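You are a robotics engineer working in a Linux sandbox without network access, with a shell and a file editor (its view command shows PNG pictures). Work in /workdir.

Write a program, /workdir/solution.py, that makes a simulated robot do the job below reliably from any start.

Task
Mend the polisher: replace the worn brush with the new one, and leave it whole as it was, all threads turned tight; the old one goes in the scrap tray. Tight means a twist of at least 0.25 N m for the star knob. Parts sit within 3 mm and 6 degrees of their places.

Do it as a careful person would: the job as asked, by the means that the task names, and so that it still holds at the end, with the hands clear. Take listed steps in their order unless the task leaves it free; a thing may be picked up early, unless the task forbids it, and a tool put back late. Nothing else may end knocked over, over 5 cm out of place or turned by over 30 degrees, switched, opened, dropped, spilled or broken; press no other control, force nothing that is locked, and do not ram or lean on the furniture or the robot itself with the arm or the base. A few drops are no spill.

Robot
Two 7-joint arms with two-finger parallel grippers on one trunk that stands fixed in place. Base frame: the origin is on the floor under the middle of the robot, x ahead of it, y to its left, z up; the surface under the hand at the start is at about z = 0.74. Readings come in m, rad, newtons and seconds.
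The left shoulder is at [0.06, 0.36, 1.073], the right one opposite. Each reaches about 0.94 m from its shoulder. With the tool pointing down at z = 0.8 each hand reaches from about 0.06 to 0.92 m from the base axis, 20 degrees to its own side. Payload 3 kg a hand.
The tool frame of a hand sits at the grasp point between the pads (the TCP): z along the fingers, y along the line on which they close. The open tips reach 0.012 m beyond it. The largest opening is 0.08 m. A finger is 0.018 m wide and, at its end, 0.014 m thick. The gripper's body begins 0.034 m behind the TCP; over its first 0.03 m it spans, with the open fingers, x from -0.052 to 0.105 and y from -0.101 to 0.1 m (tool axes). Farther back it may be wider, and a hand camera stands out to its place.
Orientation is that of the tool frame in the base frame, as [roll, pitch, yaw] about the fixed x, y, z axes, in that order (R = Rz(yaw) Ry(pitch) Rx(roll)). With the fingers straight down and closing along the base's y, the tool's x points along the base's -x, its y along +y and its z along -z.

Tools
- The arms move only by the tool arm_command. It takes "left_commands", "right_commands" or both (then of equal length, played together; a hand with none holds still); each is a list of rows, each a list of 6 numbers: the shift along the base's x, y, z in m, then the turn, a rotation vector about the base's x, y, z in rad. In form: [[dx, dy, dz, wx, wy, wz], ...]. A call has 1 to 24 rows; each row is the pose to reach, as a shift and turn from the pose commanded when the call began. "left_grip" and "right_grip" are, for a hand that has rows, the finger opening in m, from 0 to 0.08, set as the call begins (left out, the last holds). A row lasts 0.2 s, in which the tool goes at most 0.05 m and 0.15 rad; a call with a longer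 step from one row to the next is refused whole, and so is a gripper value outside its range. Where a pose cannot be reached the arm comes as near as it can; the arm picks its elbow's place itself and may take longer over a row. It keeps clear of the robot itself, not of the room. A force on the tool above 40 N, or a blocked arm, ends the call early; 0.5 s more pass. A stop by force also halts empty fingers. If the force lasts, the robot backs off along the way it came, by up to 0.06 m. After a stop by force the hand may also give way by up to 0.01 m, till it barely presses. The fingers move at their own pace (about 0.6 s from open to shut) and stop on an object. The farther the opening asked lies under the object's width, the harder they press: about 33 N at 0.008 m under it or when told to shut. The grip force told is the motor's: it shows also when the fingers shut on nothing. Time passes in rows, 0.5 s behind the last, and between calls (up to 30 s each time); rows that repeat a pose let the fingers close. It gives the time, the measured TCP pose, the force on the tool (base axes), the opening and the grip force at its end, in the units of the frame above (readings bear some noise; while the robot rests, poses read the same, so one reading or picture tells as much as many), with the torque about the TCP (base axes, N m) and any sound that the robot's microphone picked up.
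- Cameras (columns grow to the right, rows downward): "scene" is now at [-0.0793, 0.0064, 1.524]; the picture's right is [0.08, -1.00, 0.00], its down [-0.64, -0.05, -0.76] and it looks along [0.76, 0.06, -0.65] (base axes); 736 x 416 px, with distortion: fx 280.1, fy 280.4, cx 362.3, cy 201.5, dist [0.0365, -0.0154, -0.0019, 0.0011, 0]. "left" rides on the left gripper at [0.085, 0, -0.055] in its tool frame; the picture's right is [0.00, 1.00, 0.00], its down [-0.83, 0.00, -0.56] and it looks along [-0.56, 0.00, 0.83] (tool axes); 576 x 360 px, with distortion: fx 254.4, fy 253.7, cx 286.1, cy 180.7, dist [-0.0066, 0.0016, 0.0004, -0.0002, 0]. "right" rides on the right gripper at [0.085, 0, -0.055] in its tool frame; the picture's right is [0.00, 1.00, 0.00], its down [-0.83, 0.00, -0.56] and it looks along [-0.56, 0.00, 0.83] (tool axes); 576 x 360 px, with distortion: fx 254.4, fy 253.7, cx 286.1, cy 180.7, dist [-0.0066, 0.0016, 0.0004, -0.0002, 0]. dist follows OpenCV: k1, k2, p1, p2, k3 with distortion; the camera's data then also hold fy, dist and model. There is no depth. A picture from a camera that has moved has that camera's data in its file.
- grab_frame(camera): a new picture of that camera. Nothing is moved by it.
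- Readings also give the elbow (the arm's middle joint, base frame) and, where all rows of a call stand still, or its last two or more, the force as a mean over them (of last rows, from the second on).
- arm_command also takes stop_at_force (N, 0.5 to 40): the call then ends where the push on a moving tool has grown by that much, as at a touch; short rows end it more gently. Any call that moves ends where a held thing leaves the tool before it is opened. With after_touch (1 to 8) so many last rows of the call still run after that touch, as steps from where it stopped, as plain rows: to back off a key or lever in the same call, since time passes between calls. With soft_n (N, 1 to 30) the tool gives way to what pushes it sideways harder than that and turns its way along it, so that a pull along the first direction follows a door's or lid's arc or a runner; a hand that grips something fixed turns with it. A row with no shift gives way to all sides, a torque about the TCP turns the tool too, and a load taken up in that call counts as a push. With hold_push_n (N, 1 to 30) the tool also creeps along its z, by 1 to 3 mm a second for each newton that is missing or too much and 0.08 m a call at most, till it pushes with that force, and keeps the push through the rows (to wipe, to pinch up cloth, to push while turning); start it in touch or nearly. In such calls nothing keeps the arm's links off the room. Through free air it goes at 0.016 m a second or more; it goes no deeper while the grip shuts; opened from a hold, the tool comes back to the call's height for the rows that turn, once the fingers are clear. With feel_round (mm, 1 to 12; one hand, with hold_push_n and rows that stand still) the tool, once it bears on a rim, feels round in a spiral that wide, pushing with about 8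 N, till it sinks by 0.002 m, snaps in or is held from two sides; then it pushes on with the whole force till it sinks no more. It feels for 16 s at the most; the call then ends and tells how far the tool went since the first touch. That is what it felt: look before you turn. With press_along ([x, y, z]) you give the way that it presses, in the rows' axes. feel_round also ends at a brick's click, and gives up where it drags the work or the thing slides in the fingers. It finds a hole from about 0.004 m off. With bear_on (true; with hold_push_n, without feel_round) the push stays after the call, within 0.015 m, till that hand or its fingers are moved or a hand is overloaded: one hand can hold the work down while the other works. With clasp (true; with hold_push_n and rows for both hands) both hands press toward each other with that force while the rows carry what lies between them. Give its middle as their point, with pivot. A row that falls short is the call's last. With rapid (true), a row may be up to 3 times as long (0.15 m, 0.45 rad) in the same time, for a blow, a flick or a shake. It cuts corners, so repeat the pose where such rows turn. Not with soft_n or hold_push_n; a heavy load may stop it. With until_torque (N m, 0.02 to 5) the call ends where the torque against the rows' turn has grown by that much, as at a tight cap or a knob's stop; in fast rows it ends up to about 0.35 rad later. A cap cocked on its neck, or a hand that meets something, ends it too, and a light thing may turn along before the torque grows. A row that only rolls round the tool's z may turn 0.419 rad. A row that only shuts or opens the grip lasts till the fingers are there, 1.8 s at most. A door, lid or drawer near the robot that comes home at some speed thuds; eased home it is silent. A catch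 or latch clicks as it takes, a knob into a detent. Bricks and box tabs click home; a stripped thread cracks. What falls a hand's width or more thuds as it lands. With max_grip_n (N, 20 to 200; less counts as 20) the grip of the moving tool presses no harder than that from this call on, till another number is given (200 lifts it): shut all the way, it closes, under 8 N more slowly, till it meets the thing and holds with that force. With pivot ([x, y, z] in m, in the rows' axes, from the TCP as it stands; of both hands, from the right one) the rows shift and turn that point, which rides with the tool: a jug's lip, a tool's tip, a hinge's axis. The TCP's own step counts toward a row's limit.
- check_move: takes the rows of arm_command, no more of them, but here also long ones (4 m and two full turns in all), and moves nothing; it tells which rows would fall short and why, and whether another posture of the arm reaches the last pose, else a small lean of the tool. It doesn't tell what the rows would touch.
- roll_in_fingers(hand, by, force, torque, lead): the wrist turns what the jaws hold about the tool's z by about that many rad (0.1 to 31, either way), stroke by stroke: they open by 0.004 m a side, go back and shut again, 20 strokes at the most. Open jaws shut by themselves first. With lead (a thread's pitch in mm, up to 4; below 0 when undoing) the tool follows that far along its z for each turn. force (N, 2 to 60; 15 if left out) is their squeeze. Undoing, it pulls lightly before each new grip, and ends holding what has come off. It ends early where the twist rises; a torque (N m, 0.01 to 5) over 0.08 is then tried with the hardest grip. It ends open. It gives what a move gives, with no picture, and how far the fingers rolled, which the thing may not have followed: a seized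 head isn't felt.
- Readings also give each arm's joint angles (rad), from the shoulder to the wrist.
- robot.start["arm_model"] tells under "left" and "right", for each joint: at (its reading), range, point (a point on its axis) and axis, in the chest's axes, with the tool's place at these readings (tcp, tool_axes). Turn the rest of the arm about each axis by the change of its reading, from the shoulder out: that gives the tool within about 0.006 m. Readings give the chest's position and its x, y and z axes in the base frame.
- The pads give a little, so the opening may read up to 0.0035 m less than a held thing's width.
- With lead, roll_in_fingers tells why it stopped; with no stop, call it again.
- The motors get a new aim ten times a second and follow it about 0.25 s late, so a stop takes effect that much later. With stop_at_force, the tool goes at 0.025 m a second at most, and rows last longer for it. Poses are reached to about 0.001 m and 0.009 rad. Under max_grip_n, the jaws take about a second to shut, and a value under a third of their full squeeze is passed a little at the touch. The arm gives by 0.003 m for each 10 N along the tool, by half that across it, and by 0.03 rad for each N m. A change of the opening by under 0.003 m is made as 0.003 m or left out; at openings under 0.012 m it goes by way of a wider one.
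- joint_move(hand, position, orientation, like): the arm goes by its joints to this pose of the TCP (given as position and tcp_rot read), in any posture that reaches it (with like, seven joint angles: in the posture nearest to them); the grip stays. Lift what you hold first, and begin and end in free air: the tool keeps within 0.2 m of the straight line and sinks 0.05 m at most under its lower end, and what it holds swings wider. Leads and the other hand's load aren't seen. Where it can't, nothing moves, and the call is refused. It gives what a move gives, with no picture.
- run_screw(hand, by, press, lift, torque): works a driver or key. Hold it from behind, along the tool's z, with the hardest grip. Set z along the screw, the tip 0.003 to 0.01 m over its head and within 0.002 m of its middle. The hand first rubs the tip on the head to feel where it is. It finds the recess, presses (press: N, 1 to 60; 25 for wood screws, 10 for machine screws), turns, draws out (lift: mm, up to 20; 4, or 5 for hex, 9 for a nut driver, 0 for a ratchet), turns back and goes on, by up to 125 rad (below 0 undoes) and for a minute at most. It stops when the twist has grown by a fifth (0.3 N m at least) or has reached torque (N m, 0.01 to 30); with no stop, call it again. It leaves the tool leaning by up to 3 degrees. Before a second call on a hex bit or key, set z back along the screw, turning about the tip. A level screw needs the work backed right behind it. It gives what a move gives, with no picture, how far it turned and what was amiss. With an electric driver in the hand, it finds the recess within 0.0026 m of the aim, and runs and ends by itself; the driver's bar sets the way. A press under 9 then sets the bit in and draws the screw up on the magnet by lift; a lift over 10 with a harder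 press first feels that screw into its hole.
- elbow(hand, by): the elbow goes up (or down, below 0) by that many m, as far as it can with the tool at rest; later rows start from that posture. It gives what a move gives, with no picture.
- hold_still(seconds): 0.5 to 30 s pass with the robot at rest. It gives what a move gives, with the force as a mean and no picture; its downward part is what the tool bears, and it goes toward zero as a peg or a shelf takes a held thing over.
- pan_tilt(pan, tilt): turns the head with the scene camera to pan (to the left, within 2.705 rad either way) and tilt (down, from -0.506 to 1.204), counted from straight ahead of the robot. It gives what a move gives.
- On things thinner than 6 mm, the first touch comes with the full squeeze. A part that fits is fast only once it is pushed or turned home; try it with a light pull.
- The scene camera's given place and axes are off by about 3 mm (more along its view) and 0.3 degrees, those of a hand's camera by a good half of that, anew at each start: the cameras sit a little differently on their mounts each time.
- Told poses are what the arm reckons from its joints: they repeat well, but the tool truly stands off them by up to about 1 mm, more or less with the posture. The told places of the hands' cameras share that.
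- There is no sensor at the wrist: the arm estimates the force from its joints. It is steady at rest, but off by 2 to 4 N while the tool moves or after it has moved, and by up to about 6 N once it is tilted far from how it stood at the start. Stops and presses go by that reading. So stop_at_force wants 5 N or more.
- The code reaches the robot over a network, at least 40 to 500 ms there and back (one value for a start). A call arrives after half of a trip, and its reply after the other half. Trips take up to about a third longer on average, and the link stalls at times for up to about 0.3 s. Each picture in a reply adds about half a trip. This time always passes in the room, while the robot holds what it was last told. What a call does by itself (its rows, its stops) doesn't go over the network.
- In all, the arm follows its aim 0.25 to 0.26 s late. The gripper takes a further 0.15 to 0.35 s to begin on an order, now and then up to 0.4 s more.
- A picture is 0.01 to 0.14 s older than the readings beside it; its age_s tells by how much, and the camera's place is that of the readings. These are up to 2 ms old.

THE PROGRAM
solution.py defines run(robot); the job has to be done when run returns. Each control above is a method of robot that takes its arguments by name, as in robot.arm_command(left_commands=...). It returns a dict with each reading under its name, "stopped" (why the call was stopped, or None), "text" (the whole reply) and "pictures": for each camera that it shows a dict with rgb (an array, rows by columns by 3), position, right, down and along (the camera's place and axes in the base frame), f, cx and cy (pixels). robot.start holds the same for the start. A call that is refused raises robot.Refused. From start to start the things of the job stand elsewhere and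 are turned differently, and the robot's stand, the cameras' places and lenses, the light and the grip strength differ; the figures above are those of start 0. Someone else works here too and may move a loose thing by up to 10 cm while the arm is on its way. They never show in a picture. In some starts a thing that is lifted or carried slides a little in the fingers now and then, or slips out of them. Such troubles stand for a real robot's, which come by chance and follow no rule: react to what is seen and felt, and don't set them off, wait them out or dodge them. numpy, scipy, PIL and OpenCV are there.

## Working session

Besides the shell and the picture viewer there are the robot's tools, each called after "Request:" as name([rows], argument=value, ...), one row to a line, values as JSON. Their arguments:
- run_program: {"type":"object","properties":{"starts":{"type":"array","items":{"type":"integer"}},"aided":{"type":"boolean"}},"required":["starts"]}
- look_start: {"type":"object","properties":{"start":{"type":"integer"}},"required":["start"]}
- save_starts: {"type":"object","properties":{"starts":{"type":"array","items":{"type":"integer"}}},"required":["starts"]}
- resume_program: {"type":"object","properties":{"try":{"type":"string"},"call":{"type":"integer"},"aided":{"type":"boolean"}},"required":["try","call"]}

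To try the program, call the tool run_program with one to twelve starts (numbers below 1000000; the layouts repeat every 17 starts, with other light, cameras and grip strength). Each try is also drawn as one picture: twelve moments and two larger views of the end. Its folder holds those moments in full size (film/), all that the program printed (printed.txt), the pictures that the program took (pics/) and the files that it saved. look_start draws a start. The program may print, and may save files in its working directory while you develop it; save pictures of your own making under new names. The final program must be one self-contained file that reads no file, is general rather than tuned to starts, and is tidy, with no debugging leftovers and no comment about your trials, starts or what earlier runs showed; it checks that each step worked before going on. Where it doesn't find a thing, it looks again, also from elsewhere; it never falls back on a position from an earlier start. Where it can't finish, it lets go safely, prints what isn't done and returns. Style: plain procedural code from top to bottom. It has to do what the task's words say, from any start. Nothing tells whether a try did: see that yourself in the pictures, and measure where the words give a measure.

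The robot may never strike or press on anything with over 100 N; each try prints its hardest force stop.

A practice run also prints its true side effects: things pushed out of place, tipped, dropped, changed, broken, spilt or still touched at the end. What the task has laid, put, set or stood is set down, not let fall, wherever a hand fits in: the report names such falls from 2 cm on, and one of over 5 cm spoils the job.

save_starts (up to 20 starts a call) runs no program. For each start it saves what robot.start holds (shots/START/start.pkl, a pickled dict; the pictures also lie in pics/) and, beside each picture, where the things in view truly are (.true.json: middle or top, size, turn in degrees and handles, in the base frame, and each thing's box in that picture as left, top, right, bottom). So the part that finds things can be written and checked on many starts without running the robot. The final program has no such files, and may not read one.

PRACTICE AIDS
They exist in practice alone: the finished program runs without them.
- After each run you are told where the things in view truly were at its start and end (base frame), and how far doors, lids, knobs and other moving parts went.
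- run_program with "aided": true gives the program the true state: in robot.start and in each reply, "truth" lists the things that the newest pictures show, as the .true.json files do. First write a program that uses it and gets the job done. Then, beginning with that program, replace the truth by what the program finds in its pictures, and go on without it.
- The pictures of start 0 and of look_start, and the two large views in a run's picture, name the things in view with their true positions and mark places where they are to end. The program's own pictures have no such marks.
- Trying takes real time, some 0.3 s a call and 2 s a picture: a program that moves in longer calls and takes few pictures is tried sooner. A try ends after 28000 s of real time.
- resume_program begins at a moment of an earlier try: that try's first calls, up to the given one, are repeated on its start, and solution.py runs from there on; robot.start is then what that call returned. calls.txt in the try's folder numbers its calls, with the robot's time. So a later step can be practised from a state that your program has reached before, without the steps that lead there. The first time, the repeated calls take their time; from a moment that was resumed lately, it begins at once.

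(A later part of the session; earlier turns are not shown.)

```bash
cd /workdir; cat fin/b_vis.py
```

```text
# ---------------------------------------------------------------- shapes

def cylinders(shape, foot, axes=np.eye(3), margin=0.0):
    """A round thing as convex clouds of points."""
    ring = ahead(np.arange(0, 360, 12))
    return [foot + np.vstack([at((radius + margin) * ring, z) for z in (low - margin, high + margin)]) @ axes.T
            for radius, low, high in shape]


def size_of(name):
    return PARTS[name]["radius"] if name in PARTS else 0.07


def stacked():
    """The spindle with what sits on it, as one shape."""
    return SHAPE[MOTOR] + [(radius, foot - TABLE + low, foot - TABLE + high)
                           for name, foot in stack.items() for radius, low, high in SHAPE[name]]


def body(name, xy, heading=0.0, tilt=0.0, margin=0.0):
    """A thing on the table, with its middle over xy, as convex clouds of points."""
    if name in PARTS:
        axes = tilted(heading, tilt)
        lowest = min(z * axes[2, 2] - radius * abs(axes[2, 0]) for radius, *ends in SHAPE[name] for z in ends)
        return cylinders(SHAPE[name], at(xy - axes[:2, 2] * PARTS[name]["height"] / 2, TABLE - lowest), axes, margin)
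    half, top = (0.0725, 0.016) if name == MOTOR else (0.07, 0.03)
    corners = xy + (half + margin) * np.sqrt(2) * ahead(heading + np.arange(45, 360, 90))
    clouds = [np.vstack([at(corners, TABLE), at(corners, TABLE + top + margin)])]
    return clouds + (cylinders(DOME + stacked(), at(xy, TABLE), margin=margin) if name == MOTOR else [])


def bodies(but=None, margin=0.0):
    """All that is known to be on the table, but one thing; the worn brush and the tray may share a place."""
    return [cloud for name, xy in lying.items() if name != but and {name, but} != {WORN, TRAY}
            for cloud in body(name, xy, *turned[name], margin)]


# ---------------------------------------------------------------- pictures

def project(pic, points):
    local = (np.asarray(points) - pic["position"]) @ np.array([pic["right"], pic["down"], pic["along"]]).T
    k1, k2, p1, p2, k3 = pic.get("dist", np.zeros(5))
    x, y = np.moveaxis(np.clip(local[..., :2] / np.maximum(local[..., 2:], 1e-3), -8, 8), -1, 0)
    r2 = np.minimum(x * x + y * y, 2.5)
    gain = 1 + r2 * (k1 + r2 * (k2 + r2 * k3))
    u = x * gain + 2 * p1 * x * y + p2 * (r2 + 2 * x * x)
    v = y * gain + p1 * (r2 + 2 * y * y) + 2 * p2 * x * y
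    return np.stack([pic["f"] * u + pic["cx"], pic.get("fy", pic["f"]) * v + pic["cy"]], -1)


def sample(image, pixels, outside=0.0):
    rows = np.asarray(pixels, np.float32).reshape(-1, pixels.shape[-2], 2)
    values = cv2.remap(np.asarray(image, np.float32), rows, None, cv2.INTER_LINEAR, borderValue=(outside,) * 4)
    return values.reshape(pixels.shape[:-1] + image.shape[2:])


def silhouette(pic, clouds):
    mask = np.zeros(pic["rgb"].shape[:2], np.uint8)
    for cloud in clouds:
        if ((cloud - pic["position"]) @ pic["along"]).max() > 0.02:
            cv2.fillConvexPoly(mask, cv2.convexHull(np.int32(np.round(project(pic, cloud) * 8))), 1, shift=3)
    return mask


def tints(rgb):
    """Log redness, blueness and brightness of each pixel, counted from those of the green table."""
    logs = np.log(cv2.GaussianBlur(rgb.astype(np.float32), (0, 0), 0.7) + 6)
    values = np.dstack([logs[..., 0] - logs[..., 1], logs[..., 2] - logs[..., 1], logs[..., 1]])
    green = (values[..., 0] < -0.1) & (values[..., 0] + values[..., 1] < -0.35) & (values[..., 2] > 3.6)
    if green.sum() < 500:
        raise Failed("the table is not in view")
    return np.moveaxis(values - np.median(values[green], axis=0), -1, 0)


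def prepared(pic, camera):
    """The picture with its tints, its camera's true place, and the masks of the fingers and of what they hold."""
    pic = dict(pic, tints=tints(pic["rgb"]))
    red, blue, _ = pic["tints"]
    pic["solid"] = np.clip(np.maximum((red - 0.11) / 0.04, (np.hypot(red, blue) - 0.18) / 0.06), -1, 1)
    fingers, load = [], []
    if camera in SIDE:
        tcp, axes = tool_pose(camera)
        pic["position"] = pic["position"] + axes @ mounts.get(camera, np.zeros(3))
        gap = now[camera + "_opening"] / 2
        section = [(-0.001, 0.012), (0.016, 0.012), (0.002, -0.03), (0.034, -0.03)]
        fingers = [tcp + np.array([[x, side * (gap + y), z] for x in (-0.011, 0.011) for y, z in section]) @ axes.T
                   for side in (-1, 1)]
        if camera in held:
            name, foot = held[camera]
            load = cylinders(SHAPE[name], tcp + axes @ foot, margin=0.005)
    pic["fingers"], pic["blind"] = silhouette(pic, fingers), silhouette(pic, fingers + load)
    return pic


def look(robot, camera):
    return prepared(note(robot.grab_frame(camera=camera))["pictures"][camera], camera)


def coloured(pic, name):
    """The pixels that have the colour of this thing."""
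    red, blue, light = pic["tints"]
    if name == MOTOR:
        return (red > 0.7) & (blue > 0.0)
    if name == NEW:
        return (red > 0.33) & (blue < 0.02) & (blue > -0.45)
    if name in (COLLAR, TRAY):
        return blue < -0.32
    return (red > 0.11) & (red < 0.45) & (blue > -0.05) & (light > -0.15 if name == BUFF else light < 0.05)


def shows(pic, name, clouds):
    """Whether the picture has this thing's colour within the outline of the clouds."""
    colour = coloured(pic, name)[cv2.erode(silhouette(pic, clouds), np.ones((3, 3))) > pic["blind"]]
    return colour.size > 8 and colour.mean() >= SHARE[name]


def on_spindle(pic, name):
    return shows(pic, name, cylinders(SHAPE[name], at(lying[MOTOR], stack[name])))


def evidence(pic, name):
    """1 where the picture shows something that may be this thing, -1 on bare ground, 0 where it cannot tell."""
    red, blue, light = pic["tints"]
    hidden = pic["blind"] | silhouette(pic, bodies(name, 0.004))
    if name not in (BUFF, COLLAR, WORN):
        hidden |= (red < 0.45) & (blue > -0.05) & (light > 0.1)
    solid = np.where(coloured(pic, TRAY), -1, pic["solid"]) if name == WORN else pic["solid"]
    return np.where((hidden > 0) & (solid > 0), 0, solid).astype(np.float32)


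def spots(pic, name):
    """The likeliest places on the table for a thing of this colour and size, the best first."""
    size = PARTS.get(name) or (dict(radius=0.05, height=0.12) if name == MOTOR else dict(radius=0.07, height=0.02))
    radius, pixels, solid = size["radius"], project(pic, at(GRID, TABLE + size["height"] / 2)), evidence(pic, name)
    away = np.hypot(*np.mgrid[-40:41, -40:41]) * 0.004
    disc, ring = away < 0.85 * radius, abs(away - 1.45 * radius - 0.008) < 0.15 * radius + 0.003
    inside = cv2.filter2D(sample(coloured(pic, name) & (solid > 0), pixels), -1, disc / disc.sum())
    around = cv2.filter2D(sample(np.where(solid == 0, 0.5, solid < 0), pixels), -1, ring / ring.sum())
    score = inside * (np.sqrt(np.abs(around)) if name == MOTOR else np.clip(2 * around - 0.6, 0, 1))
    score *= room.get("board", 1)
    found = []
    while len(found) < 3 and score.max() > 0.1:
        found.append(GRID.reshape(-1, 2)[cv2.GaussianBlur(score, (0, 0), 1.5).argmax()])
        score[np.linalg.norm(GRID - found[-1], axis=2) < 2 * radius] = 0
    return found


def fit_outline(pics, name, xy, tilts=None):
    """The place and the (heading, tilt) at which the thing's outline suits the pictures best, and how well (to 1)."""
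    maps = [evidence(pic, name) for pic in pics]
    size = size_of(name)

    def covered(pose, tilt, margin=0.0):
        clouds = body(name, pose[:2], pose[2], tilt, margin)
        return [silhouette(pic, clouds) for pic in pics]

    def score(pose, tilt):
        return sum(cv2.sumElems(cv2.copyTo(solid, mask))[0] for solid, mask in zip(maps, covered(pose, tilt)))

    def climb(pose, tilt, scales):
        best = score(pose, tilt)
        turning = name not in PARTS or 0 < tilt < 180
        for scale in scales:
            steps = scale * np.diag([size, size, 80])[:2 + turning]
            for step in itertools.chain(*[steps, -steps] * 2):
                while (trial := score(pose + step, tilt)) > best:
                    best, pose = trial, pose + step
        return best, tilt, pose

    fits = []
    for tilt in tilts or [0, *PARTS.get(name, {}).get("turns", ())]:
        headings = range(0, 360, 45) if 0 < tilt < 180 else (0,) if name in PARTS else (0, 30, 60)
        rough = max((climb(np.r_[xy, heading], tilt, (0.3, 0.12)) for heading in headings), key=lambda fit: fit[0])
        fits.append(climb(rough[2], tilt, (0.06, 0.03, 0.015)))
        xy = fits[0][2][:2]
    doubt = 0.97 if len(pics) > 1 else 0.8
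    _, tilt, pose = max(fits, key=lambda fit: fit[0] * (doubt if fit[1] else 1))
    inner = outer = area = 0
    for solid, mask, wide in zip(maps, covered(pose, tilt), covered(pose, tilt, 0.3 * size)):
        core = solid[cv2.erode(mask, np.ones((3, 3))) > 0]
        inner, area = inner + (core > 0).sum(), area + (core != 0).sum()
        outer += (solid[wide > mask] > 0).sum()
    return pose[:2], (pose[2], tilt), (inner - (name in PARTS) * outer) / max(area, 10)


def find(pic, name):
    """Looks for a thing where it last was, then all over the picture, and notes where and how it lies."""
    for start in ([lying[name]] if name in lying else []) + spots(pic, name):
        xy, pose, quality = fit_outline([pic], name, start)
        fits = quality > (0.45 if name in PARTS else 0.75) and np.linalg.norm(xy - start) < 2 * size_of(name)
        if fits and shows(pic, name, body(name, xy, *pose)):
            lying[name], turned[name] = xy, pose
            return True
    return False


def bore_up(pic, xy):
    """Whether the knob that stands at xy shows its dark bore."""
    top = cylinders([(0.008, 0, 0)], at(xy, TABLE + PARTS[KNOB]["height"]))
    darkest, middling = np.percentile(pic["tints"][2][silhouette(pic, top) > 0], [5, 50])
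    return darkest < middling - 0.5


def rims(shape, eye, bore):
    """The points on an upright shape's edges that can be seen from eye."""
    circles = [(radius, z) for radius, *ends in shape for z in ends] + [(BORE, shape[-1][2])] * bore
    points = np.vstack([at(radius * ahead(np.arange(0, 360, 5)), z) for radius, z in circles])
    for radius, low, high in shape:
        rays = eye - points
        enter, leave = np.clip((np.array([[low + 1e-4], [high - 1e-4]]) - points[:, 2]) / rays[:, 2], 0, 1)
        share = np.clip(-(points * rays)[:, :2].sum(1) / (rays[:, :2] ** 2).sum(1), enter, leave)
        nearest = np.linalg.norm((points + share[:, None] * rays)[:, :2], axis=1)
        points = points[(leave <= enter) | (nearest > radius - 1e-4)]
    return points


def fit_rims(pic, shape, foot, spans, blind, bore=False):
    """Where the foot of an upright shape is, by the picture's edges; spans are the shifts to be searched."""
    points = rims(shape, pic["position"] - foot, bore)
    points = points[sample(cv2.dilate(blind, np.ones((7, 7))), project(pic, foot + points), 1) < 0.5]
    if len(points) < 30:
        raise Failed("too little can be seen to measure by")
    tangents = project(pic, foot + points + 0.01 * np.cross(UP, points)) - project(pic, foot + points)
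    angle = 2 * np.arctan2(tangents[:, 0], -tangents[:, 1])
    weights = np.minimum(np.linalg.norm(points[:, :2], axis=1), 0.02) ** 0.5
    for scale, blur, count in ((1, 1.5, 15), (0.25, 0.9, 7), (0.08, 0.9, 7)):
        image = cv2.GaussianBlur(pic["rgb"].astype(np.float32), (0, 0), blur)
        gx, gy = np.gradient(image, axis=1), np.gradient(image, axis=0)
        field = np.dstack([(gx * gx - gy * gy).sum(2), 2 * (gx * gy).sum(2)])
        shifts = np.array(list(itertools.product(np.linspace(-scale, scale, count), repeat=len(spans)))) @ spans
        values = sample(field, project(pic, foot + shifts[:, None] + points))
        across = values[..., 0] * np.cos(angle) + values[..., 1] * np.sin(angle)
        foot = foot + shifts[(np.maximum(across, 0) ** 0.25 @ weights).argmax()]
    return foot


def map_room(pic):
    """Notes the table's extent and its free places, and posts for whatever else stands on it or round it."""
    bare = cv2.morphologyEx(np.uint8(pic["solid"] < 0), cv2.MORPH_OPEN, np.ones((3, 3)))
    _, labels, stats, _ = cv2.connectedComponentsWithStats(bare)
    bare = np.uint8(labels == 1 + stats[1:, cv2.CC_STAT_AREA].argmax())
    board = cv2.fillConvexPoly(np.zeros_like(bare), cv2.convexHull(cv2.findNonZero(bare)), 1)
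    bare |= silhouette(pic, bodies(margin=0.022))
    others = cv2.morphologyEx(np.uint8(board > bare), cv2.MORPH_OPEN, np.ones((5, 5)))
    for contour in cv2.findContours(others, cv2.RETR_EXTERNAL, cv2.CHAIN_APPROX_SIMPLE)[0]:
        cv2.fillConvexPoly(bare, cv2.convexHull(contour), 0)
    cells = GRID[2::5, 2::5]
    hidden = [sample(bare, project(pic, at(cells, TABLE + z))) < 0.5 for z in np.arange(0, 0.31, 0.03)]
    height = np.uint8(np.cumprod(hidden, 0).sum(0))
    edge = (height > cv2.erode(height, np.ones((3, 3)))) & (cells[..., 0] > 0.5)
    clear = np.uint8(height == 0)
    room["posts"] = np.c_[cells[edge], np.full(edge.sum(), 0.012), TABLE + 0.03 * height[edge]]
    margin = 0.02 * cv2.distanceTransform(np.pad(clear, 1), cv2.DIST_L2, 5)[1:-1, 1:-1]
    room["free"], room["margin"] = cells[margin > 0.14], margin[margin > 0.14]
    room["board"] = np.kron(cv2.dilate(clear, np.ones((3, 3))), np.ones((5, 5)))
    if not len(room["free"]):
        raise Failed("there is no free place on the table")
```

```bash
cd /workdir; cat dev/dbg2.py; cat dev/drop.py; ls runs/019_start221 | head -50; head -c 14000 runs/019_start221/log.txt
```

```text
# ================================================================ development logging
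import pickle, traceback, functools
_n = [0]; _depth = [0]
ALIAS = {MOTOR: 'upright shoe polisher', TRAY: 'shine scrap'}
def log(*a):
    with open('log.txt', 'a') as f: print('%6.1f' % now.get('t', 0), ' ' * _depth[0], *a, file=f)
def truth(name):
    for t in now.get('truth', []):
        if t['name'] == ALIAS.get(name, name): return t
def txy(name):
    t = truth(name)
    return None if t is None else np.array(t.get('centre', t.get('top'))[:2])
def mm(v): return np.round(np.asarray(v) * 1000, 1).tolist()
def look(robot, camera):
    raw = note(robot.grab_frame(camera=camera))['pictures'][camera]
    _n[0] += 1; tag = '%03d_%s_%s' % (_n[0], camera, '-'.join(f.name for f in traceback.extract_stack()[:-1] if f.name not in ('w', 'run', 'insist', '<module>', 'move') and f.name in globals())[-28:])
    pickle.dump({'pic': raw, 'now': dict(now), 'state': (lying, turned, stack, held, mounts, room)}, open(tag + '.pkl', 'wb'))
    cv2.imwrite(tag + '.png', raw['rgb'][:, :, ::-1]); log('look', tag)
    return prepared(raw, camera)
def _wrap(name, after=None, before=True):
    f = globals()[name]
    def w(*a, **k):
        if before: log(name, [x for x in a[1:] if isinstance(x, (str, int))])
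        _depth[0] += 1
        try: r = f(*a, **k)
        except Exception as e:
            if not getattr(e, 'seen', 0): log('!!', name, repr(e)[:300]); e.seen = 1
            raise
        finally: _depth[0] -= 1
        if after: after(r, *a, **k)
        return r
    globals()[name] = w
def _err(name):
    t = txy(name)
    return '%s at %s %s err %s true tilt %s' % (name, np.round(lying[name], 4).tolist(), np.round(turned[name]).tolist(), None if t is None else mm(lying[name] - t), truth(name) and truth(name).get('tilt')) if name in lying else name + ' not lying'
def _pose(hand): return '%s F %s op %s' % (now[hand + '_position'], now[hand + '_force'], now[hand + '_opening'])
for _f in ('move', 'take_off', 'put_on', 'pick', 'set_down', 'turn_over', 'tighten', 'locate', 'let_go', 'withdraw', 'survey'): _wrap(_f)
_wrap('search', lambda r, robot, name: log(_err(name)))
_wrap('see', lambda r, robot, hand, name: log(_err(name)), False)
_wrap('inspect', lambda r, robot, name, way: log('two views:', _err(name)), False)
_wrap('calibrate', lambda r, robot, hand: log('mount', mm(mounts.get(hand, 0)), _err(MOTOR)))
_wrap('fit_outline', lambda r, pics, name, *a: log('outline', name, np.round(r[0], 3).tolist(), np.round(r[1]).tolist(), round(r[2], 2)) if r[2] < 0.8 else 0, False)
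_wrap('hang', lambda r, pic, hand: log('hang', mm(r + PARTS[held[hand][0]]['hold'] * UP), 'true', truth(held[hand][0]) and mm(np.array(truth(held[hand][0])['centre']) - now[hand + '_position'] + (PARTS[held[hand][0]]['hold'] - PARTS[held[hand][0]]['height'] / 2) * UP)), False)
_wrap('go', lambda r, robot, way: log('went', r, way['heading'], np.round(way['q'], 1).tolist()), False)
_wrap('glide', lambda r, robot, hand, p, *a, **k: log('guard', k['stop_at_force'], 'touch' if r else 'free', _pose(hand), 'aim', np.round(p, 4).tolist()) if 'stop_at_force' in k else 0, False)
_wrap('grasp', lambda r, robot, hand, *a, **k: log('grasped', _pose(hand)), False)
_wrap('swing', None, False); _wrap('checked', None, False)
_note = note
def note(reply):
    if 'fingers rolled' in reply: log('rolled', reply['fingers rolled'], reply['stopped'])
    for line in reply['text'].split('\n'):
        if 'sound' in line or 'heard' in line or 'out of reach' in line: log('text:', line[:160])
    return _note(reply)
_run = run
def run(robot):
    try: _run(robot)
    except Exception as e: log(traceback.format_exc()); print('CRASH', repr(e)[:200])


_swing = swing; _rng = []
def swing(robot, hand, position, turn, q):
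    if not _rng: _rng.append(np.random.default_rng(int(abs(robot.start["left_position"][0] + robot.start["right_position"][1] * 7) * 1e4)))
    rng = _rng[0]
    if hand in held and rng.random() < 0.4:
        u = max(rng.uniform(-0.25, 0.9), 0)
        if u > 0:
            m = joints(hand) * (1 - u) + q * u; tcp, axes, _, _ = arm_frames(hand, m[None]); p = tcp[0].copy()
            p[2] = max(p[2], tool_pose(hand)[0][2], position[2]); ax = axes[0]
            from scipy.spatial.transform import Slerp
            try: _swing(robot, hand, p, ax, m)
            except robot.Refused: pass
        log("text DROP", held[hand][0], "u %.2f" % u, np.round(tool_pose(hand)[0], 3).tolist(), "from motor %.3f" % np.linalg.norm(tool_pose(hand)[0][:2] - lying[MOTOR]))
        robot.arm_command(**{hand + "_commands": [[0.0] * 6], hand + "_grip": 0.06})
        set_grip(robot, hand, 0.0)
    _swing(robot, hand, position, turn, q)
def tighten(robot): pass
001_scene_survey-search.pkl
001_scene_survey-search.png
002_scene_survey-search.pkl
002_scene_survey-search.png
003_scene_survey-search.pkl
003_scene_survey-search.png
004_scene_survey.pkl
004_scene_survey.png
005_left_calibrate-see.pkl
005_left_calibrate-see.png
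006_left_calibrate.pkl
006_left_calibrate.png
007_left_calibrate.pkl
007_left_calibrate.png
008_left_calibrate.pkl
008_left_calibrate.png
009_left_calibrate.pkl
009_left_calibrate.png
010_right_calibrate-see.pkl
010_right_calibrate-see.png
011_right_calibrate.pkl
011_right_calibrate.png
012_right_calibrate.pkl
012_right_calibrate.png
013_right_calibrate.pkl
013_right_calibrate.png
014_right_calibrate.pkl
014_right_calibrate.png
015_right_-straddle-see_on_spindle-see.pkl
015_right_-straddle-see_on_spindle-see.png
016_right_locate.pkl
016_right_locate.png
017_scene_locate-search.pkl
017_scene_locate-search.png
018_right_-straddle-see_on_spindle-see.pkl
018_right_-straddle-see_on_spindle-see.png
019_left_-straddle-see_on_spindle-see.pkl
019_left_-straddle-see_on_spindle-see.png
020_right_-straddle-see_on_spindle-see.pkl
020_right_-straddle-see_on_spindle-see.png
021_left_-straddle-see_on_spindle-see.pkl
021_left_-straddle-see_on_spindle-see.png
022_right_-straddle-see_on_spindle-see.pkl
022_right_-straddle-see_on_spindle-see.png
023_left_-straddle-see_on_spindle-see.pkl
023_left_-straddle-see_on_spindle-see.png
024_right_-straddle-see_on_spindle-see.pkl
024_right_-straddle-see_on_spindle-see.png
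025_right_-straddle-see_on_spindle-see.pkl
025_right_-straddle-see_on_spindle-see.png
   0.0  survey []
   0.0   search ['polisher']
   4.5    look 001_scene_survey-search
   4.5   polisher at [0.7367, 0.0077] [19.0, 0.0] err [20.7, 8.7] true tilt 0
   4.5   search ['scrap tray']
   4.5    look 002_scene_survey-search
   4.5   scrap tray at [0.8456, -0.2778] [25.0, 0.0] err [7.6, 12.2] true tilt None
   4.5   search ['new brush']
   4.5    look 003_scene_survey-search
   4.5   new brush at [0.7406, 0.29] [0.0, 0.0] err [9.6, 10.0] true tilt 0
   4.5   look 004_scene_survey
   4.5  calibrate ['left']
   9.7   went left 135 [0.4, 0.8, 0.2, 1.0, -0.1, 1.3, -0.3]
   9.7    look 005_left_calibrate-see
   9.7   polisher at [0.7158, 0.001] [19.0, 0.0] err [-0.2, 2.0] true tilt 0
  12.8   look 006_left_calibrate
  14.6   look 007_left_calibrate
  16.4   look 008_left_calibrate
  18.0   look 009_left_calibrate
  19.9  mount [-1.9, -0.1, -0.5] polisher at [0.7173, -0.0004] [19.0, 0.0] err [1.3, 0.6] true tilt 0
  19.9  calibrate ['right']
  27.4   went right 210 [0.4, 0.7, 0.1, 1.2, -0.1, 1.3, 0.0]
  27.4    look 010_right_calibrate-see
  27.4   polisher at [0.7195, -0.0009] [18.0, 0.0] err [3.5, 0.1] true tilt 0
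  30.6   look 011_right_calibrate
  32.4   look 012_right_calibrate
  34.2   look 013_right_calibrate
  35.9   look 014_right_calibrate
  37.8  mount [1.8, 1.7, 0.8] polisher at [0.7166, -0.0007] [18.0, 0.0] err [0.6, 0.3] true tilt 0
  37.8  move ['star knob', 'table']
  37.8   take_off ['star knob']
  40.6    went right 210 [0.4, 0.7, 0.1, 1.2, -0.1, 1.3, 0.0]
  40.6     look 015_right_-straddle-see_on_spindle-see
  40.6    polisher at [0.7166, -0.0007] [20.0, 0.0] err [0.6, 0.3] true tilt 0
  44.5    guard 12 free [0.716, -0.0003, 0.969] F [0.5, 0.8, 1.7] op 0.06 aim [0.7166, -0.0007, 0.9685]
  49.7    grasped [0.7161, -0.0009, 0.969] F [-4.3, -3.2, -0.1] op 0.0384
  58.8    grasped [0.7156, -0.0002, 0.9694] F [-3.2, -0.1, 0.4] op 0.0391
  68.0    grasped [0.7163, 0.0003, 0.9719] F [-1.0, -0.1, 1.5] op 0.0382
  77.3    grasped [0.7178, 0.0008, 0.9724] F [2.2, -0.1, -0.4] op 0.0391
  87.4    grasped [0.7152, -0.0001, 0.9736] F [-4.7, -0.4, 1.3] op 0.0382
  97.0    grasped [0.7178, 0.0024, 0.9765] F [5.0, 5.0, 1.4] op 0.039
 106.5    grasped [0.7175, 0.001, 0.9756] F [5.7, 1.7, -1.0] op 0.0384
 116.3    grasped [0.7177, 0.0022, 0.9793] F [5.4, 4.8, 1.9] op 0.0382
 120.8    guard 8 touch [0.7199, -0.0021, 0.9843] F [9.1, -1.2, -0.3] op 0.0382 aim [0.7216, -0.0021, 0.9919]
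 128.4    grasped [0.7193, 0.0013, 0.9862] F [6.1, 4.1, 1.2] op 0.0376
 132.5    guard 8 touch [0.7217, -0.0014, 0.9953] F [9.8, -0.5, 2.1] op 0.0376 aim [0.7229, -0.0007, 1.0029]
 140.7     !! grasp Failed('the star knob is not between the fingers')
 140.7  let_go []
 144.5   guard 25 free [0.7188, 0.0012, 1.0309] F [0.2, -1.1, 0.6] op 0.0602 aim [0.7185, 0.0011, 1.031]
 144.5  locate ['star knob']
 146.8   went right 120 [0.4, 0.7, 0.2, 1.2, -0.1, 1.3, 1.6]
 146.8   look 016_right_locate
 146.8   search ['star knob']
 151.0    look 017_scene_locate-search
 151.0    outline star knob [1.068, 0.013] [0.0, 0.0] 0.7
 151.0   star knob at [1.0676, 0.0125] [0.0, 0.0] err [330.6, 7.5] true tilt 0
 151.0  move ['star knob', 'table']
 151.0  move ['brass collar', 'table']
 151.0   take_off ['brass collar']
 157.1    went right 210 [0.4, 0.7, 0.2, 1.2, -0.1, 1.2, 0.0]
 157.1     look 018_right_-straddle-see_on_spindle-see
 157.1    polisher at [0.7381, 0.0046] [41.0, 0.0] err [1.1, -0.4] true tilt 0
 162.5    guard 12 free [0.7374, 0.0054, 0.9475] F [0.3, 0.8, 0.8] op 0.0602 aim [0.7381, 0.0046, 0.9475]
 164.4    grasped [0.7376, 0.005, 0.9474] F [2.2, -1.6, 0.5] op 0.0268
 167.1   set_down ['right', 'table', 0]
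 170.8    went right 195 [0.2, 0.4, 0.1, 1.7, -0.1, 1.0, 0.1]
 174.0      !! checked Failed('stopped in row 3 (right hand): the force on the tool passed its limit at 52 N (the readings are from after the stop); the commanded pose is now the measured one')
 174.0  let_go []
 177.8   guard 25 touch [0.6429, -0.1813, 1.0212] F [0.7, -0.4, -25.3] op 0.0262 aim [0.6419, -0.1801, 1.031]
 183.1   guard 6 touch [0.6429, -0.1805, 0.9591] F [1.3, -0.4, -21.4] op 0.0262 aim [0.6429, -0.1813, 0.9522]
 184.3   guard 6 touch [0.6424, -0.1808, 0.959] F [1.8, -0.3, -20.9] op 0.0262 aim [0.6429, -0.1805, 0.8901]
 189.3  move ['brass collar', 'table']
 189.3  move ['wool buff', 'table']
 189.3   take_off ['wool buff']
 196.7    went left 270 [0.1, 0.5, 0.1, 1.6, 0.9, 1.1, 1.3]
 196.7     look 019_left_-straddle-see_on_spindle-see
 196.7     !! see Failed('the polisher lies elsewhere than expected')
 196.7  let_go []
 196.7  move ['wool buff', 'table']
 196.7   take_off ['wool buff']
 203.8    went right 315 [0.4, 0.1, 0.3, 2.2, -1.0, 1.1, -1.0]
 203.8     look 020_right_-straddle-see_on_spindle-see
 203.8    polisher at [0.6426, -0.1807] [28.0, 0.0] err [0.6, 0.3] true tilt 0
 211.1    guard 12 touch [0.6421, -0.1803, 0.9514] F [1.0, 1.1, 1.0] op 0.0602 aim [0.6426, -0.1807, 0.929]
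 211.1    !! take_off Failed('the right hand met something on its way down')
 211.1  let_go []
 215.2   guard 25 free [0.6425, -0.1812, 1.0305] F [2.0, -0.9, -1.6] op 0.0602 aim [0.6421, -0.1803, 1.031]
 215.2  move ['wool buff', 'table']
 215.2   take_off ['wool buff']
 221.8    went left 345 [0.4, 0.3, 0.6, 2.0, -1.4, 0.6, -1.4]
 221.8     look 021_left_-straddle-see_on_spindle-see
 221.8    polisher at [0.6439, -0.1806] [116.0, 0.0] err [1.9, 0.4] true tilt 0
 228.2    guard 12 touch [0.6429, -0.1817, 0.9543] F [-3.7, 0.5, 0.3] op 0.06 aim [0.6439, -0.1806, 0.929]
 228.2    !! take_off Failed('the left hand met something on its way down')
 228.2  let_go []
 232.2   guard 25 free [0.6435, -0.1811, 1.0311] F [-1.7, 0.6, -0.2] op 0.06 aim [0.6429, -0.1817, 1.031]
 232.2  move ['wool buff', 'table']
 232.2   take_off ['wool buff']
 239.3    went right 60 [0.3, -0.1, -0.3, 2.5, 1.2, 0.7, 1.2]
 239.3     look 022_right_-straddle-see_on_spindle-see
 239.3    polisher at [0.6419, -0.1802] [26.0, 0.0] err [-0.1, 0.8] true tilt 0
 245.8    guard 12 touch [0.6421, -0.1812, 0.9525] F [0.3, -1.0, 2.0] op 0.0602 aim [0.6419, -0.1802, 0.929]
 245.8    !! take_off Failed('the right hand met something on its way down')
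 245.8  let_go []
 249.8   guard 25 free [0.6415, -0.1803, 1.0309] F [1.5, -0.2, 2.5] op 0.0602 aim [0.6421, -0.1812, 1.031]
 249.8  move ['wool buff', 'table']
 249.8   take_off ['wool buff']
 257.8    went left 240 [0.0, 1.1, 0.8, 0.9, 0.2, 1.4, 1.5]
 257.8     look 023_left_-straddle-see_on_spindle-see
 257.8    polisher at [0.6418, -0.1819] [25.0, 0.0] err [-0.2, -0.9] true tilt 0
 264.3    guard 12 touch [0.643, -0.1804, 0.9527] F [-1.7, 2.6, 0.2] op 0.06 aim [0.6418, -0.1819, 0.929]
 264.3    !! take_off Failed('the left hand met something on its way down')
 264.3  let_go []
 268.2   guard 25 free [0.6423, -0.1811, 1.0307] F [-1.8, 0.4, 0.5] op 0.06 aim [0.643, -0.1804, 1.031]
 268.2  move ['wool buff', 'table']
 268.2   take_off ['wool buff']
 276.5    went right 270 [0.5, 0.8, 0.4, 1.0, -0.9, 1.9, -0.8]
 276.5     look 024_right_-straddle-see_on_spindle-see
 276.5    polisher at [0.6424, -0.1807] [26.0, 0.0] err [0.4, 0.3] true tilt 0
 283.1    guard 12 touch [0.6431, -0.1788, 0.9497] F [-0.1, 1.7, 1.4] op 0.0602 aim [0.6424, -0.1807, 0.929]
 283.1    !! take_off Failed('the right hand met something on its way down')
 283.1  let_go []
 287.2   guard 25 free [0.6427, -0.1808, 1.0305] F [1.0, -0.2, -2.3] op 0.0602 aim [0.6431, -0.1788, 1.031]
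 287.2  move ['wool buff', 'table']
 287.2   take_off ['wool buff']
 291.3    went right 345 [0.0, -0.3, 0.5, 2.6, -1.3, 0.5, -1.3]
 291.3     look 025_right_-straddle-see_on_spindle-see
 291.3    polisher at [0.6422, -0.1803] [118.0, 0.0] err [0.2, 0.7] true tilt 0
 297.7    guard 12 touch [0.6416, -0.1791, 0.9511] F [-4.1, 1.1, 1.5] op 0.0602 aim [0.6422, -0.1803, 0.929]
 297.7    !! take_off Failed('the right hand met something on its way down')
 297.7  let_go []
 301.8   guard 25 free [0.642, -0.1793, 1.0311] F [-0.2, -0.4, -2.5] op 0.0602 aim [0.6416, -0.1791, 1.031]
 301.8  move ['wool buff', 'table']
 301.8   take_off ['wool buff']
 309.1    went left 285 [1.1, 0.3, -0.6, 2.0, 1.4, 0.7, 1.4]
 309.1     look 026_left_-straddle-see_on_spindle-see
 309.1    polisher at [0.6434, -0.1817] [24.0, 0.0] err [1.4, -0.7] true tilt 0
 315.7    guard 12 touch [0.6438, -0.1809, 0.9536] F [-1.5, 3.8, 0.7] op 0.06 aim [0.6434, -0.1817, 0.929]
 315.7    !! take_off Failed('the left hand met something on its way down')
 315.7  let_go []
 319.6   guard 25 free [0.6435, -0.1817, 1.0311] F [-1.2, 1.3, 0.0] op 0.06 aim [0.6438, -0.1809, 1.031]
 319.6  move ['wool buff', 'table']
 319.6   take_off ['wool buff']
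 323.3    went left 240 [0.6, 1.0, -0.6, 0.8, 1.3, 1.7, 1.2]
 323.3     look 027_left_-straddle-see_on_spindle-see
 323.3    polisher at [0.6423, -0.1821] [25.0, 0.0] err [0.3, -1.1] true tilt 0
 329.8    guard 12 touch [0.6434, -0.18, 0.9522] F [-1.3, 3.3, 2.1] op 0.06 aim [0.6423, -0.1821, 0.929]
 329.8    !! take_off Failed('the left hand met something on its way down')
 329.8  let_go []
 333.9   guard 25 free [0.6422, -0.1818, 1.0309] F [-2.5, 1.5, 1.0] op 0.06 aim [0.6434, -0.18, 1.031]
 333.9  move ['wool buff', 'table']
 333.9   take_off ['wool buff']
 341.9    went right 315 [1.4, 0.1, -0.6, 2.2, -0.9, 1.1, -1.1]
 341.9     look 028_right_-straddle-see_on_spindle-see
 341.9    polisher at [0.6427, -0.1805] [116.0, 0.0] err [0.7, 0.5] true tilt 0
 348.5    guard 12 touch [0.6419, -0.179, 0.9507] F [-3.5, 1.6, 0.0] op 0.0602 aim [0.6427, -0.1805, 0.929]
 348.5    !! take_off Failed('the right hand met something on its way down')
 348.5  withdraw []
 348.5   let_go []
 352.5    guard 25 free [0.6419, -0.1803, 1.0307] F [-0.5, -1.2, -2.1] op 0.0602 aim [0.6419, -0.179, 1.031]
```

```bash
cd /workdir; head -c 600 runs/019_start221/calls.txt; echo; grep -n "" runs/019_start221/calls.txt | sed -n 30,100p | cut -c1-220; ls runs/019_start221 | grep -v "pkl\|png"
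```

```text
1 2.0 s joint_move
2 4.5 s joint_move
3 4.6 s grab_frame
4 5.0 s grab_frame
5 5.4 s grab_frame
6 5.8 s grab_frame
7 9.7 s joint_move
8 9.9 s grab_frame
9 11.3 s arm_command
10 12.8 s arm_command
11 13.0 s grab_frame
12 14.6 s arm_command
13 14.8 s grab_frame
14 16.4 s arm_command
15 16.5 s grab_frame
16 18.0 s arm_command
17 18.2 s grab_frame
18 19.9 s arm_command
19 23.5 s joint_move
20 27.4 s joint_move
21 27.5 s grab_frame
22 29.0 s arm_command
23 30.6 s arm_command
24 30.8 s grab_frame
25 32.4 s arm_command
26 32.5 s grab_frame
27 34.2 s arm_command
28 34.4 s grab_frame
29 35.9 s arm_comma
30:30 36.1 s grab_frame
31:31 37.8 s arm_command
32:32 40.6 s joint_move
33:33 40.8 s grab_frame
34:34 42.1 s arm_command
35:35 44.5 s arm_command
36:36 45.4 s arm_command
37:37 47.0 s arm_command
38:38 49.7 s arm_command
39:39 52.8 s arm_command
40:40 54.1 s arm_command
41:41 56.9 s arm_command
42:42 58.8 s arm_command
43:43 61.6 s arm_command
44:44 63.3 s arm_command
45:45 66.2 s arm_command
46:46 68.0 s arm_command
47:47 70.8 s arm_command
48:48 72.4 s arm_command
49:49 75.4 s arm_command
50:50 77.3 s arm_command
51:51 80.1 s arm_command
52:52 82.2 s arm_command
53:53 85.2 s arm_command
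54:54 87.4 s arm_command
55:55 90.3 s arm_command
56:56 92.2 s arm_command
57:57 95.2 s arm_command
58:58 97.0 s arm_command
59:59 100.0 s arm_command
60:60 101.6 s arm_command
61:61 104.6 s arm_command
62:62 106.5 s arm_command
63:63 109.5 s arm_command
64:64 111.5 s arm_command
65:65 114.4 s arm_command
66:66 116.3 s arm_command
67:67 119.3 s arm_command
68:68 120.8 s arm_command
69:69 121.8 s arm_command
70:70 123.6 s arm_command
71:71 126.6 s arm_command
72:72 128.4 s arm_command
73:73 131.2 s arm_command
74:74 132.5 s arm_command
75:75 133.6 s arm_command
76:76 135.2 s arm_command
77:77 138.0 s arm_command
78:78 140.7 s arm_command
79:79 142.1 s arm_command
80:80 144.5 s arm_command
81:81 146.8 s joint_move
82:82 146.9 s grab_frame
83:83 151.0 s joint_move
84:84 151.2 s grab_frame
85:85 157.1 s joint_move
86:86 157.2 s grab_frame
87:87 158.6 s arm_command
88:88 162.5 s arm_command
89:89 164.4 s arm_command
90:90 167.1 s arm_command
91:91 169.4 s joint_move
92:92 170.8 s joint_move
93:93 172.8 s arm_command
94:94 174.0 s arm_command
95:95 177.8 s arm_command
96:96 183.1 s arm_command
97:97 184.3 s arm_command
98:98 186.4 s arm_command
99:99 188.2 s arm_command
100:100 189.3 s arm_command
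calls.txt
film
log.txt
pics
printed.txt
solution.py
```

```bash
cd /workdir; for s in 216 218 219; do echo == $s; grep -v "look \|polisher at" runs/019_start$s/log.txt | sed -n 8,60p | cut -c1-230; done
```

```text
== 216
  11.2   went left 165 [0.2, 0.5, 0.1, 1.6, -0.1, 1.1, 0.1]
  25.8  calibrate ['right']
  32.9   went right 105 [0.0, 0.8, 0.5, 1.2, 0.5, 1.1, 1.5]
  46.2  move ['star knob', 'table']
  46.2   take_off ['star knob']
  55.4    went left 150 [0.2, 0.4, 0.1, 1.7, -0.1, 1.1, -0.2]
  60.9    guard 12 free [0.6916, 0.1635, 0.9681] F [-0.3, -1.4, 1.2] op 0.0602 aim [0.6915, 0.1634, 0.9685]
  67.4    grasped [0.6924, 0.1636, 0.9685] F [1.2, -0.2, 0.0] op 0.0384
  77.7    grasped [0.6923, 0.1637, 0.9697] F [-2.0, 2.7, 2.5] op 0.039
  88.1    grasped [0.6923, 0.1637, 0.9708] F [-1.4, -1.0, 3.1] op 0.0381
  98.3    grasped [0.6923, 0.1637, 0.9717] F [-2.8, 2.0, 0.8] op 0.039
 108.9    grasped [0.6921, 0.1638, 0.972] F [-0.9, 1.2, 0.1] op 0.0384
 119.6    grasped [0.6921, 0.1638, 0.9736] F [-1.0, -0.2, 1.8] op 0.039
 129.7    grasped [0.6924, 0.1636, 0.9746] F [-1.9, 1.2, 0.7] op 0.0384
 139.8    grasped [0.6919, 0.1635, 0.9757] F [-0.2, -0.8, 1.3] op 0.039
 144.6    guard 8 touch [0.6913, 0.163, 0.9767] F [-0.4, -1.6, -1.0] op 0.039 aim [0.6913, 0.163, 0.9847]
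 152.8    grasped [0.6918, 0.1631, 0.9763] F [-0.5, -1.0, 0.7] op 0.039
 157.7    guard 8 free [0.6915, 0.1623, 0.985] F [0.0, -1.0, -1.2] op 0.0387 aim [0.6914, 0.1628, 0.9852]
 159.2   set_down ['left', 'table', 0]
 159.2     text DROP star knob u 0.00 [0.692, 0.162, 1.007] from motor 0.001
 163.5      !! checked Failed('the star knob slipped from the fingers')
 163.5  let_go []
 165.2  locate ['star knob']
 167.3   went left 240 [0.4, 0.4, -0.1, 1.7, 0.0, 1.1, 1.3]
 167.3  move ['star knob', 'table']
 167.3   take_off ['star knob']
 172.0    went left 210 [0.2, 0.4, 0.1, 1.7, -0.0, 1.1, 0.8]
 176.5    guard 12 free [0.6919, 0.1626, 0.9772] F [-1.1, -2.1, 4.2] op 0.0605 aim [0.6918, 0.1629, 0.9773]
 182.8    grasped [0.6917, 0.1633, 0.9779] F [-1.2, -1.6, 2.7] op 0.0387
 186.4     !! checked Failed('stopped in row 11 (left hand): the held thing left the tool; the commanded pose is now the measured one')
 186.4  let_go []
 191.8   guard 25 free [0.6904, 0.1598, 1.0307] F [0.8, 0.0, -1.3] op 0.0598 aim [0.6906, 0.1569, 1.031]
 191.8  move ['star knob', 'table']
 191.8   take_off ['star knob']
 198.2    went left 105 [0.2, 0.4, 0.1, 1.7, -0.0, 1.1, -1.0]
 202.7    guard 12 free [0.7065, 0.1588, 0.9778] F [-0.5, -0.9, 2.1] op 0.0598 aim [0.7063, 0.1588, 0.9773]
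 208.2    grasped [0.7064, 0.1591, 0.9777] F [-3.1, -2.3, 0.4] op 0.039
 213.4    guard 8 free [0.7058, 0.1587, 0.9857] F [-1.5, -1.7, -1.3] op 0.039 aim [0.706, 0.1587, 0.9857]
 214.9   set_down ['left', 'table', 0]
 219.1    went left 255 [1.2, 0.1, -0.8, 2.2, 0.1, 0.8, 1.7]
 226.7    guard 6 touch [0.5183, 0.0579, 0.7584] F [-1.9, -0.2, 2.3] op 0.039 aim [0.518, 0.0584, 0.745]
 228.1    guard 6 touch [0.5184, 0.0579, 0.7584] F [-1.6, 0.0, 1.3] op 0.039 aim [0.5183, 0.0579, 0.745]
 233.9    star knob at [0.519, 0.0579] [0.0, 0.0] err [1.0, -0.1] true tilt 0
 233.9  move ['brass collar', 'table']
 233.9   take_off ['brass collar']
 239.6    went left 195 [0.5, 0.5, -0.3, 1.6, 0.1, 1.1, 0.5]
 245.1    guard 12 free [0.7074, 0.1589, 0.9476] F [-1.4, -2.6, 3.2] op 0.0602 aim [0.7066, 0.1592, 0.9475]
 247.1    grasped [0.7071, 0.1594, 0.9476] F [-1.3, -0.8, 2.6] op 0.0275
 249.3   set_down ['left', 'table', 0]
 254.1    went left 210 [0.6, 0.1, -0.5, 2.2, 0.1, 0.9, 0.5]
 262.0    guard 6 touch [0.5588, 0.3187, 0.7556] F [-1.4, -2.2, 1.6] op 0.0275 aim [0.5581, 0.3192, 0.745]
 263.4    guard 6 touch [0.5587, 0.3187, 0.7556] F [-2.0, -2.1, 2.5] op 0.0275 aim [0.5588, 0.3187, 0.745]
 269.4    brass collar at [0.5587, 0.3181] [0.0, 0.0] err [0.7, 0.1] true tilt 0
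== 218
   9.4   went right 210 [0.4, 0.7, -0.1, 1.2, 0.0, 1.2, -0.2]
  21.9  calibrate ['left']
  28.6   went left 270 [0.2, 0.6, 0.2, 1.5, 0.9, 1.0, 1.4]
  40.2  move ['star knob', 'table']
  40.2   take_off ['star knob']
  48.9    went right 210 [0.2, 0.6, 0.1, 1.4, -0.1, 1.2, -0.1]
  53.3    guard 12 free [0.738, -0.1129, 0.9688] F [1.7, -0.3, 1.1] op 0.06 aim [0.7382, -0.1127, 0.9685]
  58.1    grasped [0.7379, -0.113, 0.9685] F [1.8, 1.2, 2.0] op 0.0382
  68.0    grasped [0.738, -0.1128, 0.9693] F [0.4, 0.4, 0.5] op 0.0392
  77.6    grasped [0.738, -0.1131, 0.9707] F [-0.9, -0.7, 0.9] op 0.0382
  87.0    grasped [0.738, -0.113, 0.9716] F [-1.3, 0.1, -1.3] op 0.0392
  96.5    grasped [0.738, -0.113, 0.9726] F [-1.6, -1.8, 1.3] op 0.0382
 106.1    grasped [0.7381, -0.1131, 0.9744] F [-1.8, -3.5, 0.0] op 0.0392
 116.2    grasped [0.7379, -0.1129, 0.9749] F [0.1, 0.6, 1.3] op 0.0382
 125.8    grasped [0.738, -0.1129, 0.9761] F [0.0, -0.1, 0.3] op 0.0392
 130.6    guard 8 touch [0.7381, -0.1126, 0.9777] F [-0.2, -0.4, -1.3] op 0.0392 aim [0.7381, -0.1126, 0.9857]
 138.2    grasped [0.738, -0.1128, 0.9779] F [0.1, -0.7, 1.0] op 0.0382
 143.0    guard 8 free [0.7381, -0.1125, 0.986] F [0.1, 0.6, -1.2] op 0.0382 aim [0.7382, -0.1126, 0.9872]
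 144.5   set_down ['right', 'table', 0]
 144.5     text DROP star knob u 0.00 [0.738, -0.113, 1.006] from motor 0.000
 148.1      !! checked Failed('the star knob slipped from the fingers')
 148.1  let_go []
 149.8  locate ['star knob']
 152.1   went right 0 [0.1, 0.6, 0.3, 1.4, -0.2, 1.2, -2.7]
 152.1  move ['star knob', 'table']
 152.1   take_off ['star knob']
 158.7    went right 225 [0.2, 0.6, 0.2, 1.4, -0.1, 1.2, -0.4]
 162.8    guard 12 free [0.7387, -0.1127, 0.9776] F [-2.7, -1.0, 0.4] op 0.0598 aim [0.7385, -0.1123, 0.9773]
 167.6    grasped [0.7379, -0.113, 0.9771] F [-4.9, -1.5, 1.0] op 0.039
 171.5     !! checked Failed('stopped in row 12 (right hand): the held thing left the tool; the commanded pose is now the measured one')
 171.5  let_go []
 176.6   guard 25 free [0.7411, -0.1111, 1.0305] F [-1.2, -0.2, 1.0] op 0.0605 aim [0.7428, -0.1103, 1.031]
 176.6  move ['star knob', 'table']
 176.6   take_off ['star knob']
 180.2    went right 0 [0.1, 0.6, 0.3, 1.4, -0.2, 1.2, -2.7]
 184.3    guard 12 free [0.7217, -0.102, 0.9776] F [0.7, -0.9, 0.5] op 0.0605 aim [0.7214, -0.1018, 0.9773]
 190.5    grasped [0.7215, -0.102, 0.9775] F [-0.6, 0.4, 0.5] op 0.0392
 195.2    guard 8 free [0.7219, -0.1015, 0.9854] F [-0.7, -0.8, -1.0] op 0.0392 aim [0.7209, -0.1013, 0.9863]
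 196.8      !! checked Failed('the star knob slipped from the fingers')
 196.8  let_go []
 198.4  locate ['star knob']
 200.5   went right 15 [0.3, 0.6, 0.1, 1.4, -0.0, 1.1, -3.0]
 200.5  move ['star knob', 'table']
 200.5   take_off ['star knob']
 204.0    went right 15 [0.3, 0.6, 0.1, 1.4, -0.0, 1.1, -3.0]
 208.1    guard 12 free [0.7214, -0.1018, 0.9775] F [-0.2, 1.2, 1.3] op 0.0605 aim [0.7213, -0.1018, 0.9773]
 214.3    grasped [0.7214, -0.1021, 0.9776] F [0.7, 1.0, 0.5] op 0.0388
 218.8    guard 8 touch [0.722, -0.1034, 0.9771] F [0.7, -1.8, 0.1] op 0.0391 aim [0.722, -0.1033, 0.9852]
 226.9    grasped [0.7227, -0.1012, 0.9778] F [4.4, 1.9, 0.7] op 0.0386
 230.4     !! checked Failed('stopped in row 11 (right hand): the held thing left the tool; the commanded pose is now the measured one')
 230.4  let_go []
 235.5   guard 25 free [0.7241, -0.1024, 1.0303] F [-0.8, -0.2, -0.2] op 0.0602 aim [0.7292, -0.1046, 1.031]
 235.5  move ['star knob', 'table']
== 219
   8.5   went right 210 [0.3, 0.7, -0.1, 1.2, 0.0, 1.3, -0.3]
  18.2  calibrate ['left']
  25.5   went left 345 [0.3, 0.5, 0.5, 1.7, -1.4, 0.5, -1.6]
  35.1  move ['star knob', 'table']
  35.1   take_off ['star knob']
  43.5    went right 195 [0.2, 0.7, 0.1, 1.2, -0.1, 1.2, 0.0]
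  47.3    guard 12 free [0.7737, -0.1622, 0.9688] F [-1.0, 1.1, 0.6] op 0.0601 aim [0.7738, -0.1626, 0.9685]
  51.5    grasped [0.7737, -0.1623, 0.9685] F [-1.9, -0.1, 1.8] op 0.0389
  60.6    grasped [0.7735, -0.1621, 0.9697] F [-0.1, 1.3, -0.2] op 0.0386
  69.3    grasped [0.7735, -0.162, 0.971] F [-2.0, 0.9, 0.2] op 0.0393
  77.9    grasped [0.7735, -0.1619, 0.9717] F [-1.6, 0.6, 2.0] op 0.0383
  86.8    grasped [0.7734, -0.1619, 0.9729] F [-1.8, 1.0, -0.8] op 0.0393
  95.9    grasped [0.7735, -0.162, 0.9744] F [-1.4, 0.4, 0.0] op 0.0383
 104.6    grasped [0.7736, -0.1621, 0.9752] F [-2.1, 0.3, -0.6] op 0.0393
 113.2    grasped [0.7735, -0.162, 0.9763] F [-0.4, 0.1, 0.3] op 0.0383
 117.4    guard 8 touch [0.7743, -0.1629, 0.9774] F [2.7, -0.7, -1.0] op 0.0383 aim [0.7743, -0.1629, 0.9854]
 124.2    grasped [0.7734, -0.1619, 0.978] F [-1.4, -0.8, 0.1] op 0.0393
 128.5    guard 8 free [0.7733, -0.1617, 0.9858] F [0.5, 1.7, -0.3] op 0.0393 aim [0.7747, -0.1624, 0.9868]
 129.7      !! checked Failed('the star knob slipped from the fingers')
 129.7  let_go []
 131.0  locate ['star knob']
 133.1   went right 0 [0.1, 0.7, 0.3, 1.2, -0.2, 1.2, -2.8]
 133.1  move ['star knob', 'table']
 133.1   take_off ['star knob']
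 139.1    went right 225 [0.3, 0.7, -0.0, 1.2, 0.0, 1.2, -0.5]
 142.5    guard 12 free [0.7744, -0.162, 0.977] F [-0.5, 0.3, 0.6] op 0.0604 aim [0.774, -0.1622, 0.9773]
 147.0    grasped [0.7739, -0.1621, 0.9772] F [-1.3, 0.8, 1.4] op 0.0393
 150.2     !! checked Failed('stopped in row 11 (right hand): the held thing left the tool; the commanded pose is now the measured one')
 150.2  let_go []
 154.8   guard 25 free [0.7762, -0.1634, 1.0303] F [-1.0, 0.7, -0.1] op 0.0597 aim [0.7783, -0.1606, 1.031]
 154.8  move ['star knob', 'table']
 154.8   take_off ['star knob']
 157.8    went right 345 [0.1, 0.7, 0.2, 1.2, -0.1, 1.2, -2.5]
 161.3    guard 12 free [0.7709, -0.1421, 0.9771] F [-0.3, 0.2, 1.1] op 0.0597 aim [0.7707, -0.1427, 0.9773]
 166.5    grasped [0.7707, -0.1424, 0.9768] F [-2.8, -0.2, 1.0] op 0.0393
 170.8    guard 8 free [0.7711, -0.1423, 0.985] F [-0.8, 1.0, 0.1] op 0.0393 aim [0.7711, -0.1424, 0.9853]
 172.0   set_down ['right', 'table', 0]
 172.0     text DROP star knob u 0.00 [0.771, -0.142, 1.007] from motor 0.001
 175.6      !! checked Failed('the star knob slipped from the fingers')
 175.6  let_go []
 176.8  locate ['star knob']
 178.7   went right 15 [0.2, 0.7, 0.1, 1.2, -0.1, 1.2, -3.1]
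 178.7  move ['star knob', 'table']
 178.7   take_off ['star knob']
 181.7    went right 15 [0.2, 0.7, 0.1, 1.2, -0.1, 1.2, -3.1]
 185.1    guard 12 free [0.7707, -0.1431, 0.9777] F [-1.4, 0.2, 1.1] op 0.0601 aim [0.7706, -0.1433, 0.9773]
 190.7    grasped [0.7706, -0.1433, 0.9774] F [0.1, -0.5, 1.0] op 0.0383
 194.0     !! checked Failed('stopped in row 11 (right hand): the held thing left the tool; the commanded pose is now the measured one')
 194.0  let_go []
 198.8   guard 25 free [0.7685, -0.142, 1.0321] F [-0.5, -0.1, -0.2] op 0.0601 aim [0.7676, -0.1463, 1.031]
 198.8  move ['star knob', 'table']
 198.8   take_off ['star knob']
 206.9    went right 120 [0.1, 0.7, 0.2, 1.2, -0.2, 1.2, 1.4]
```

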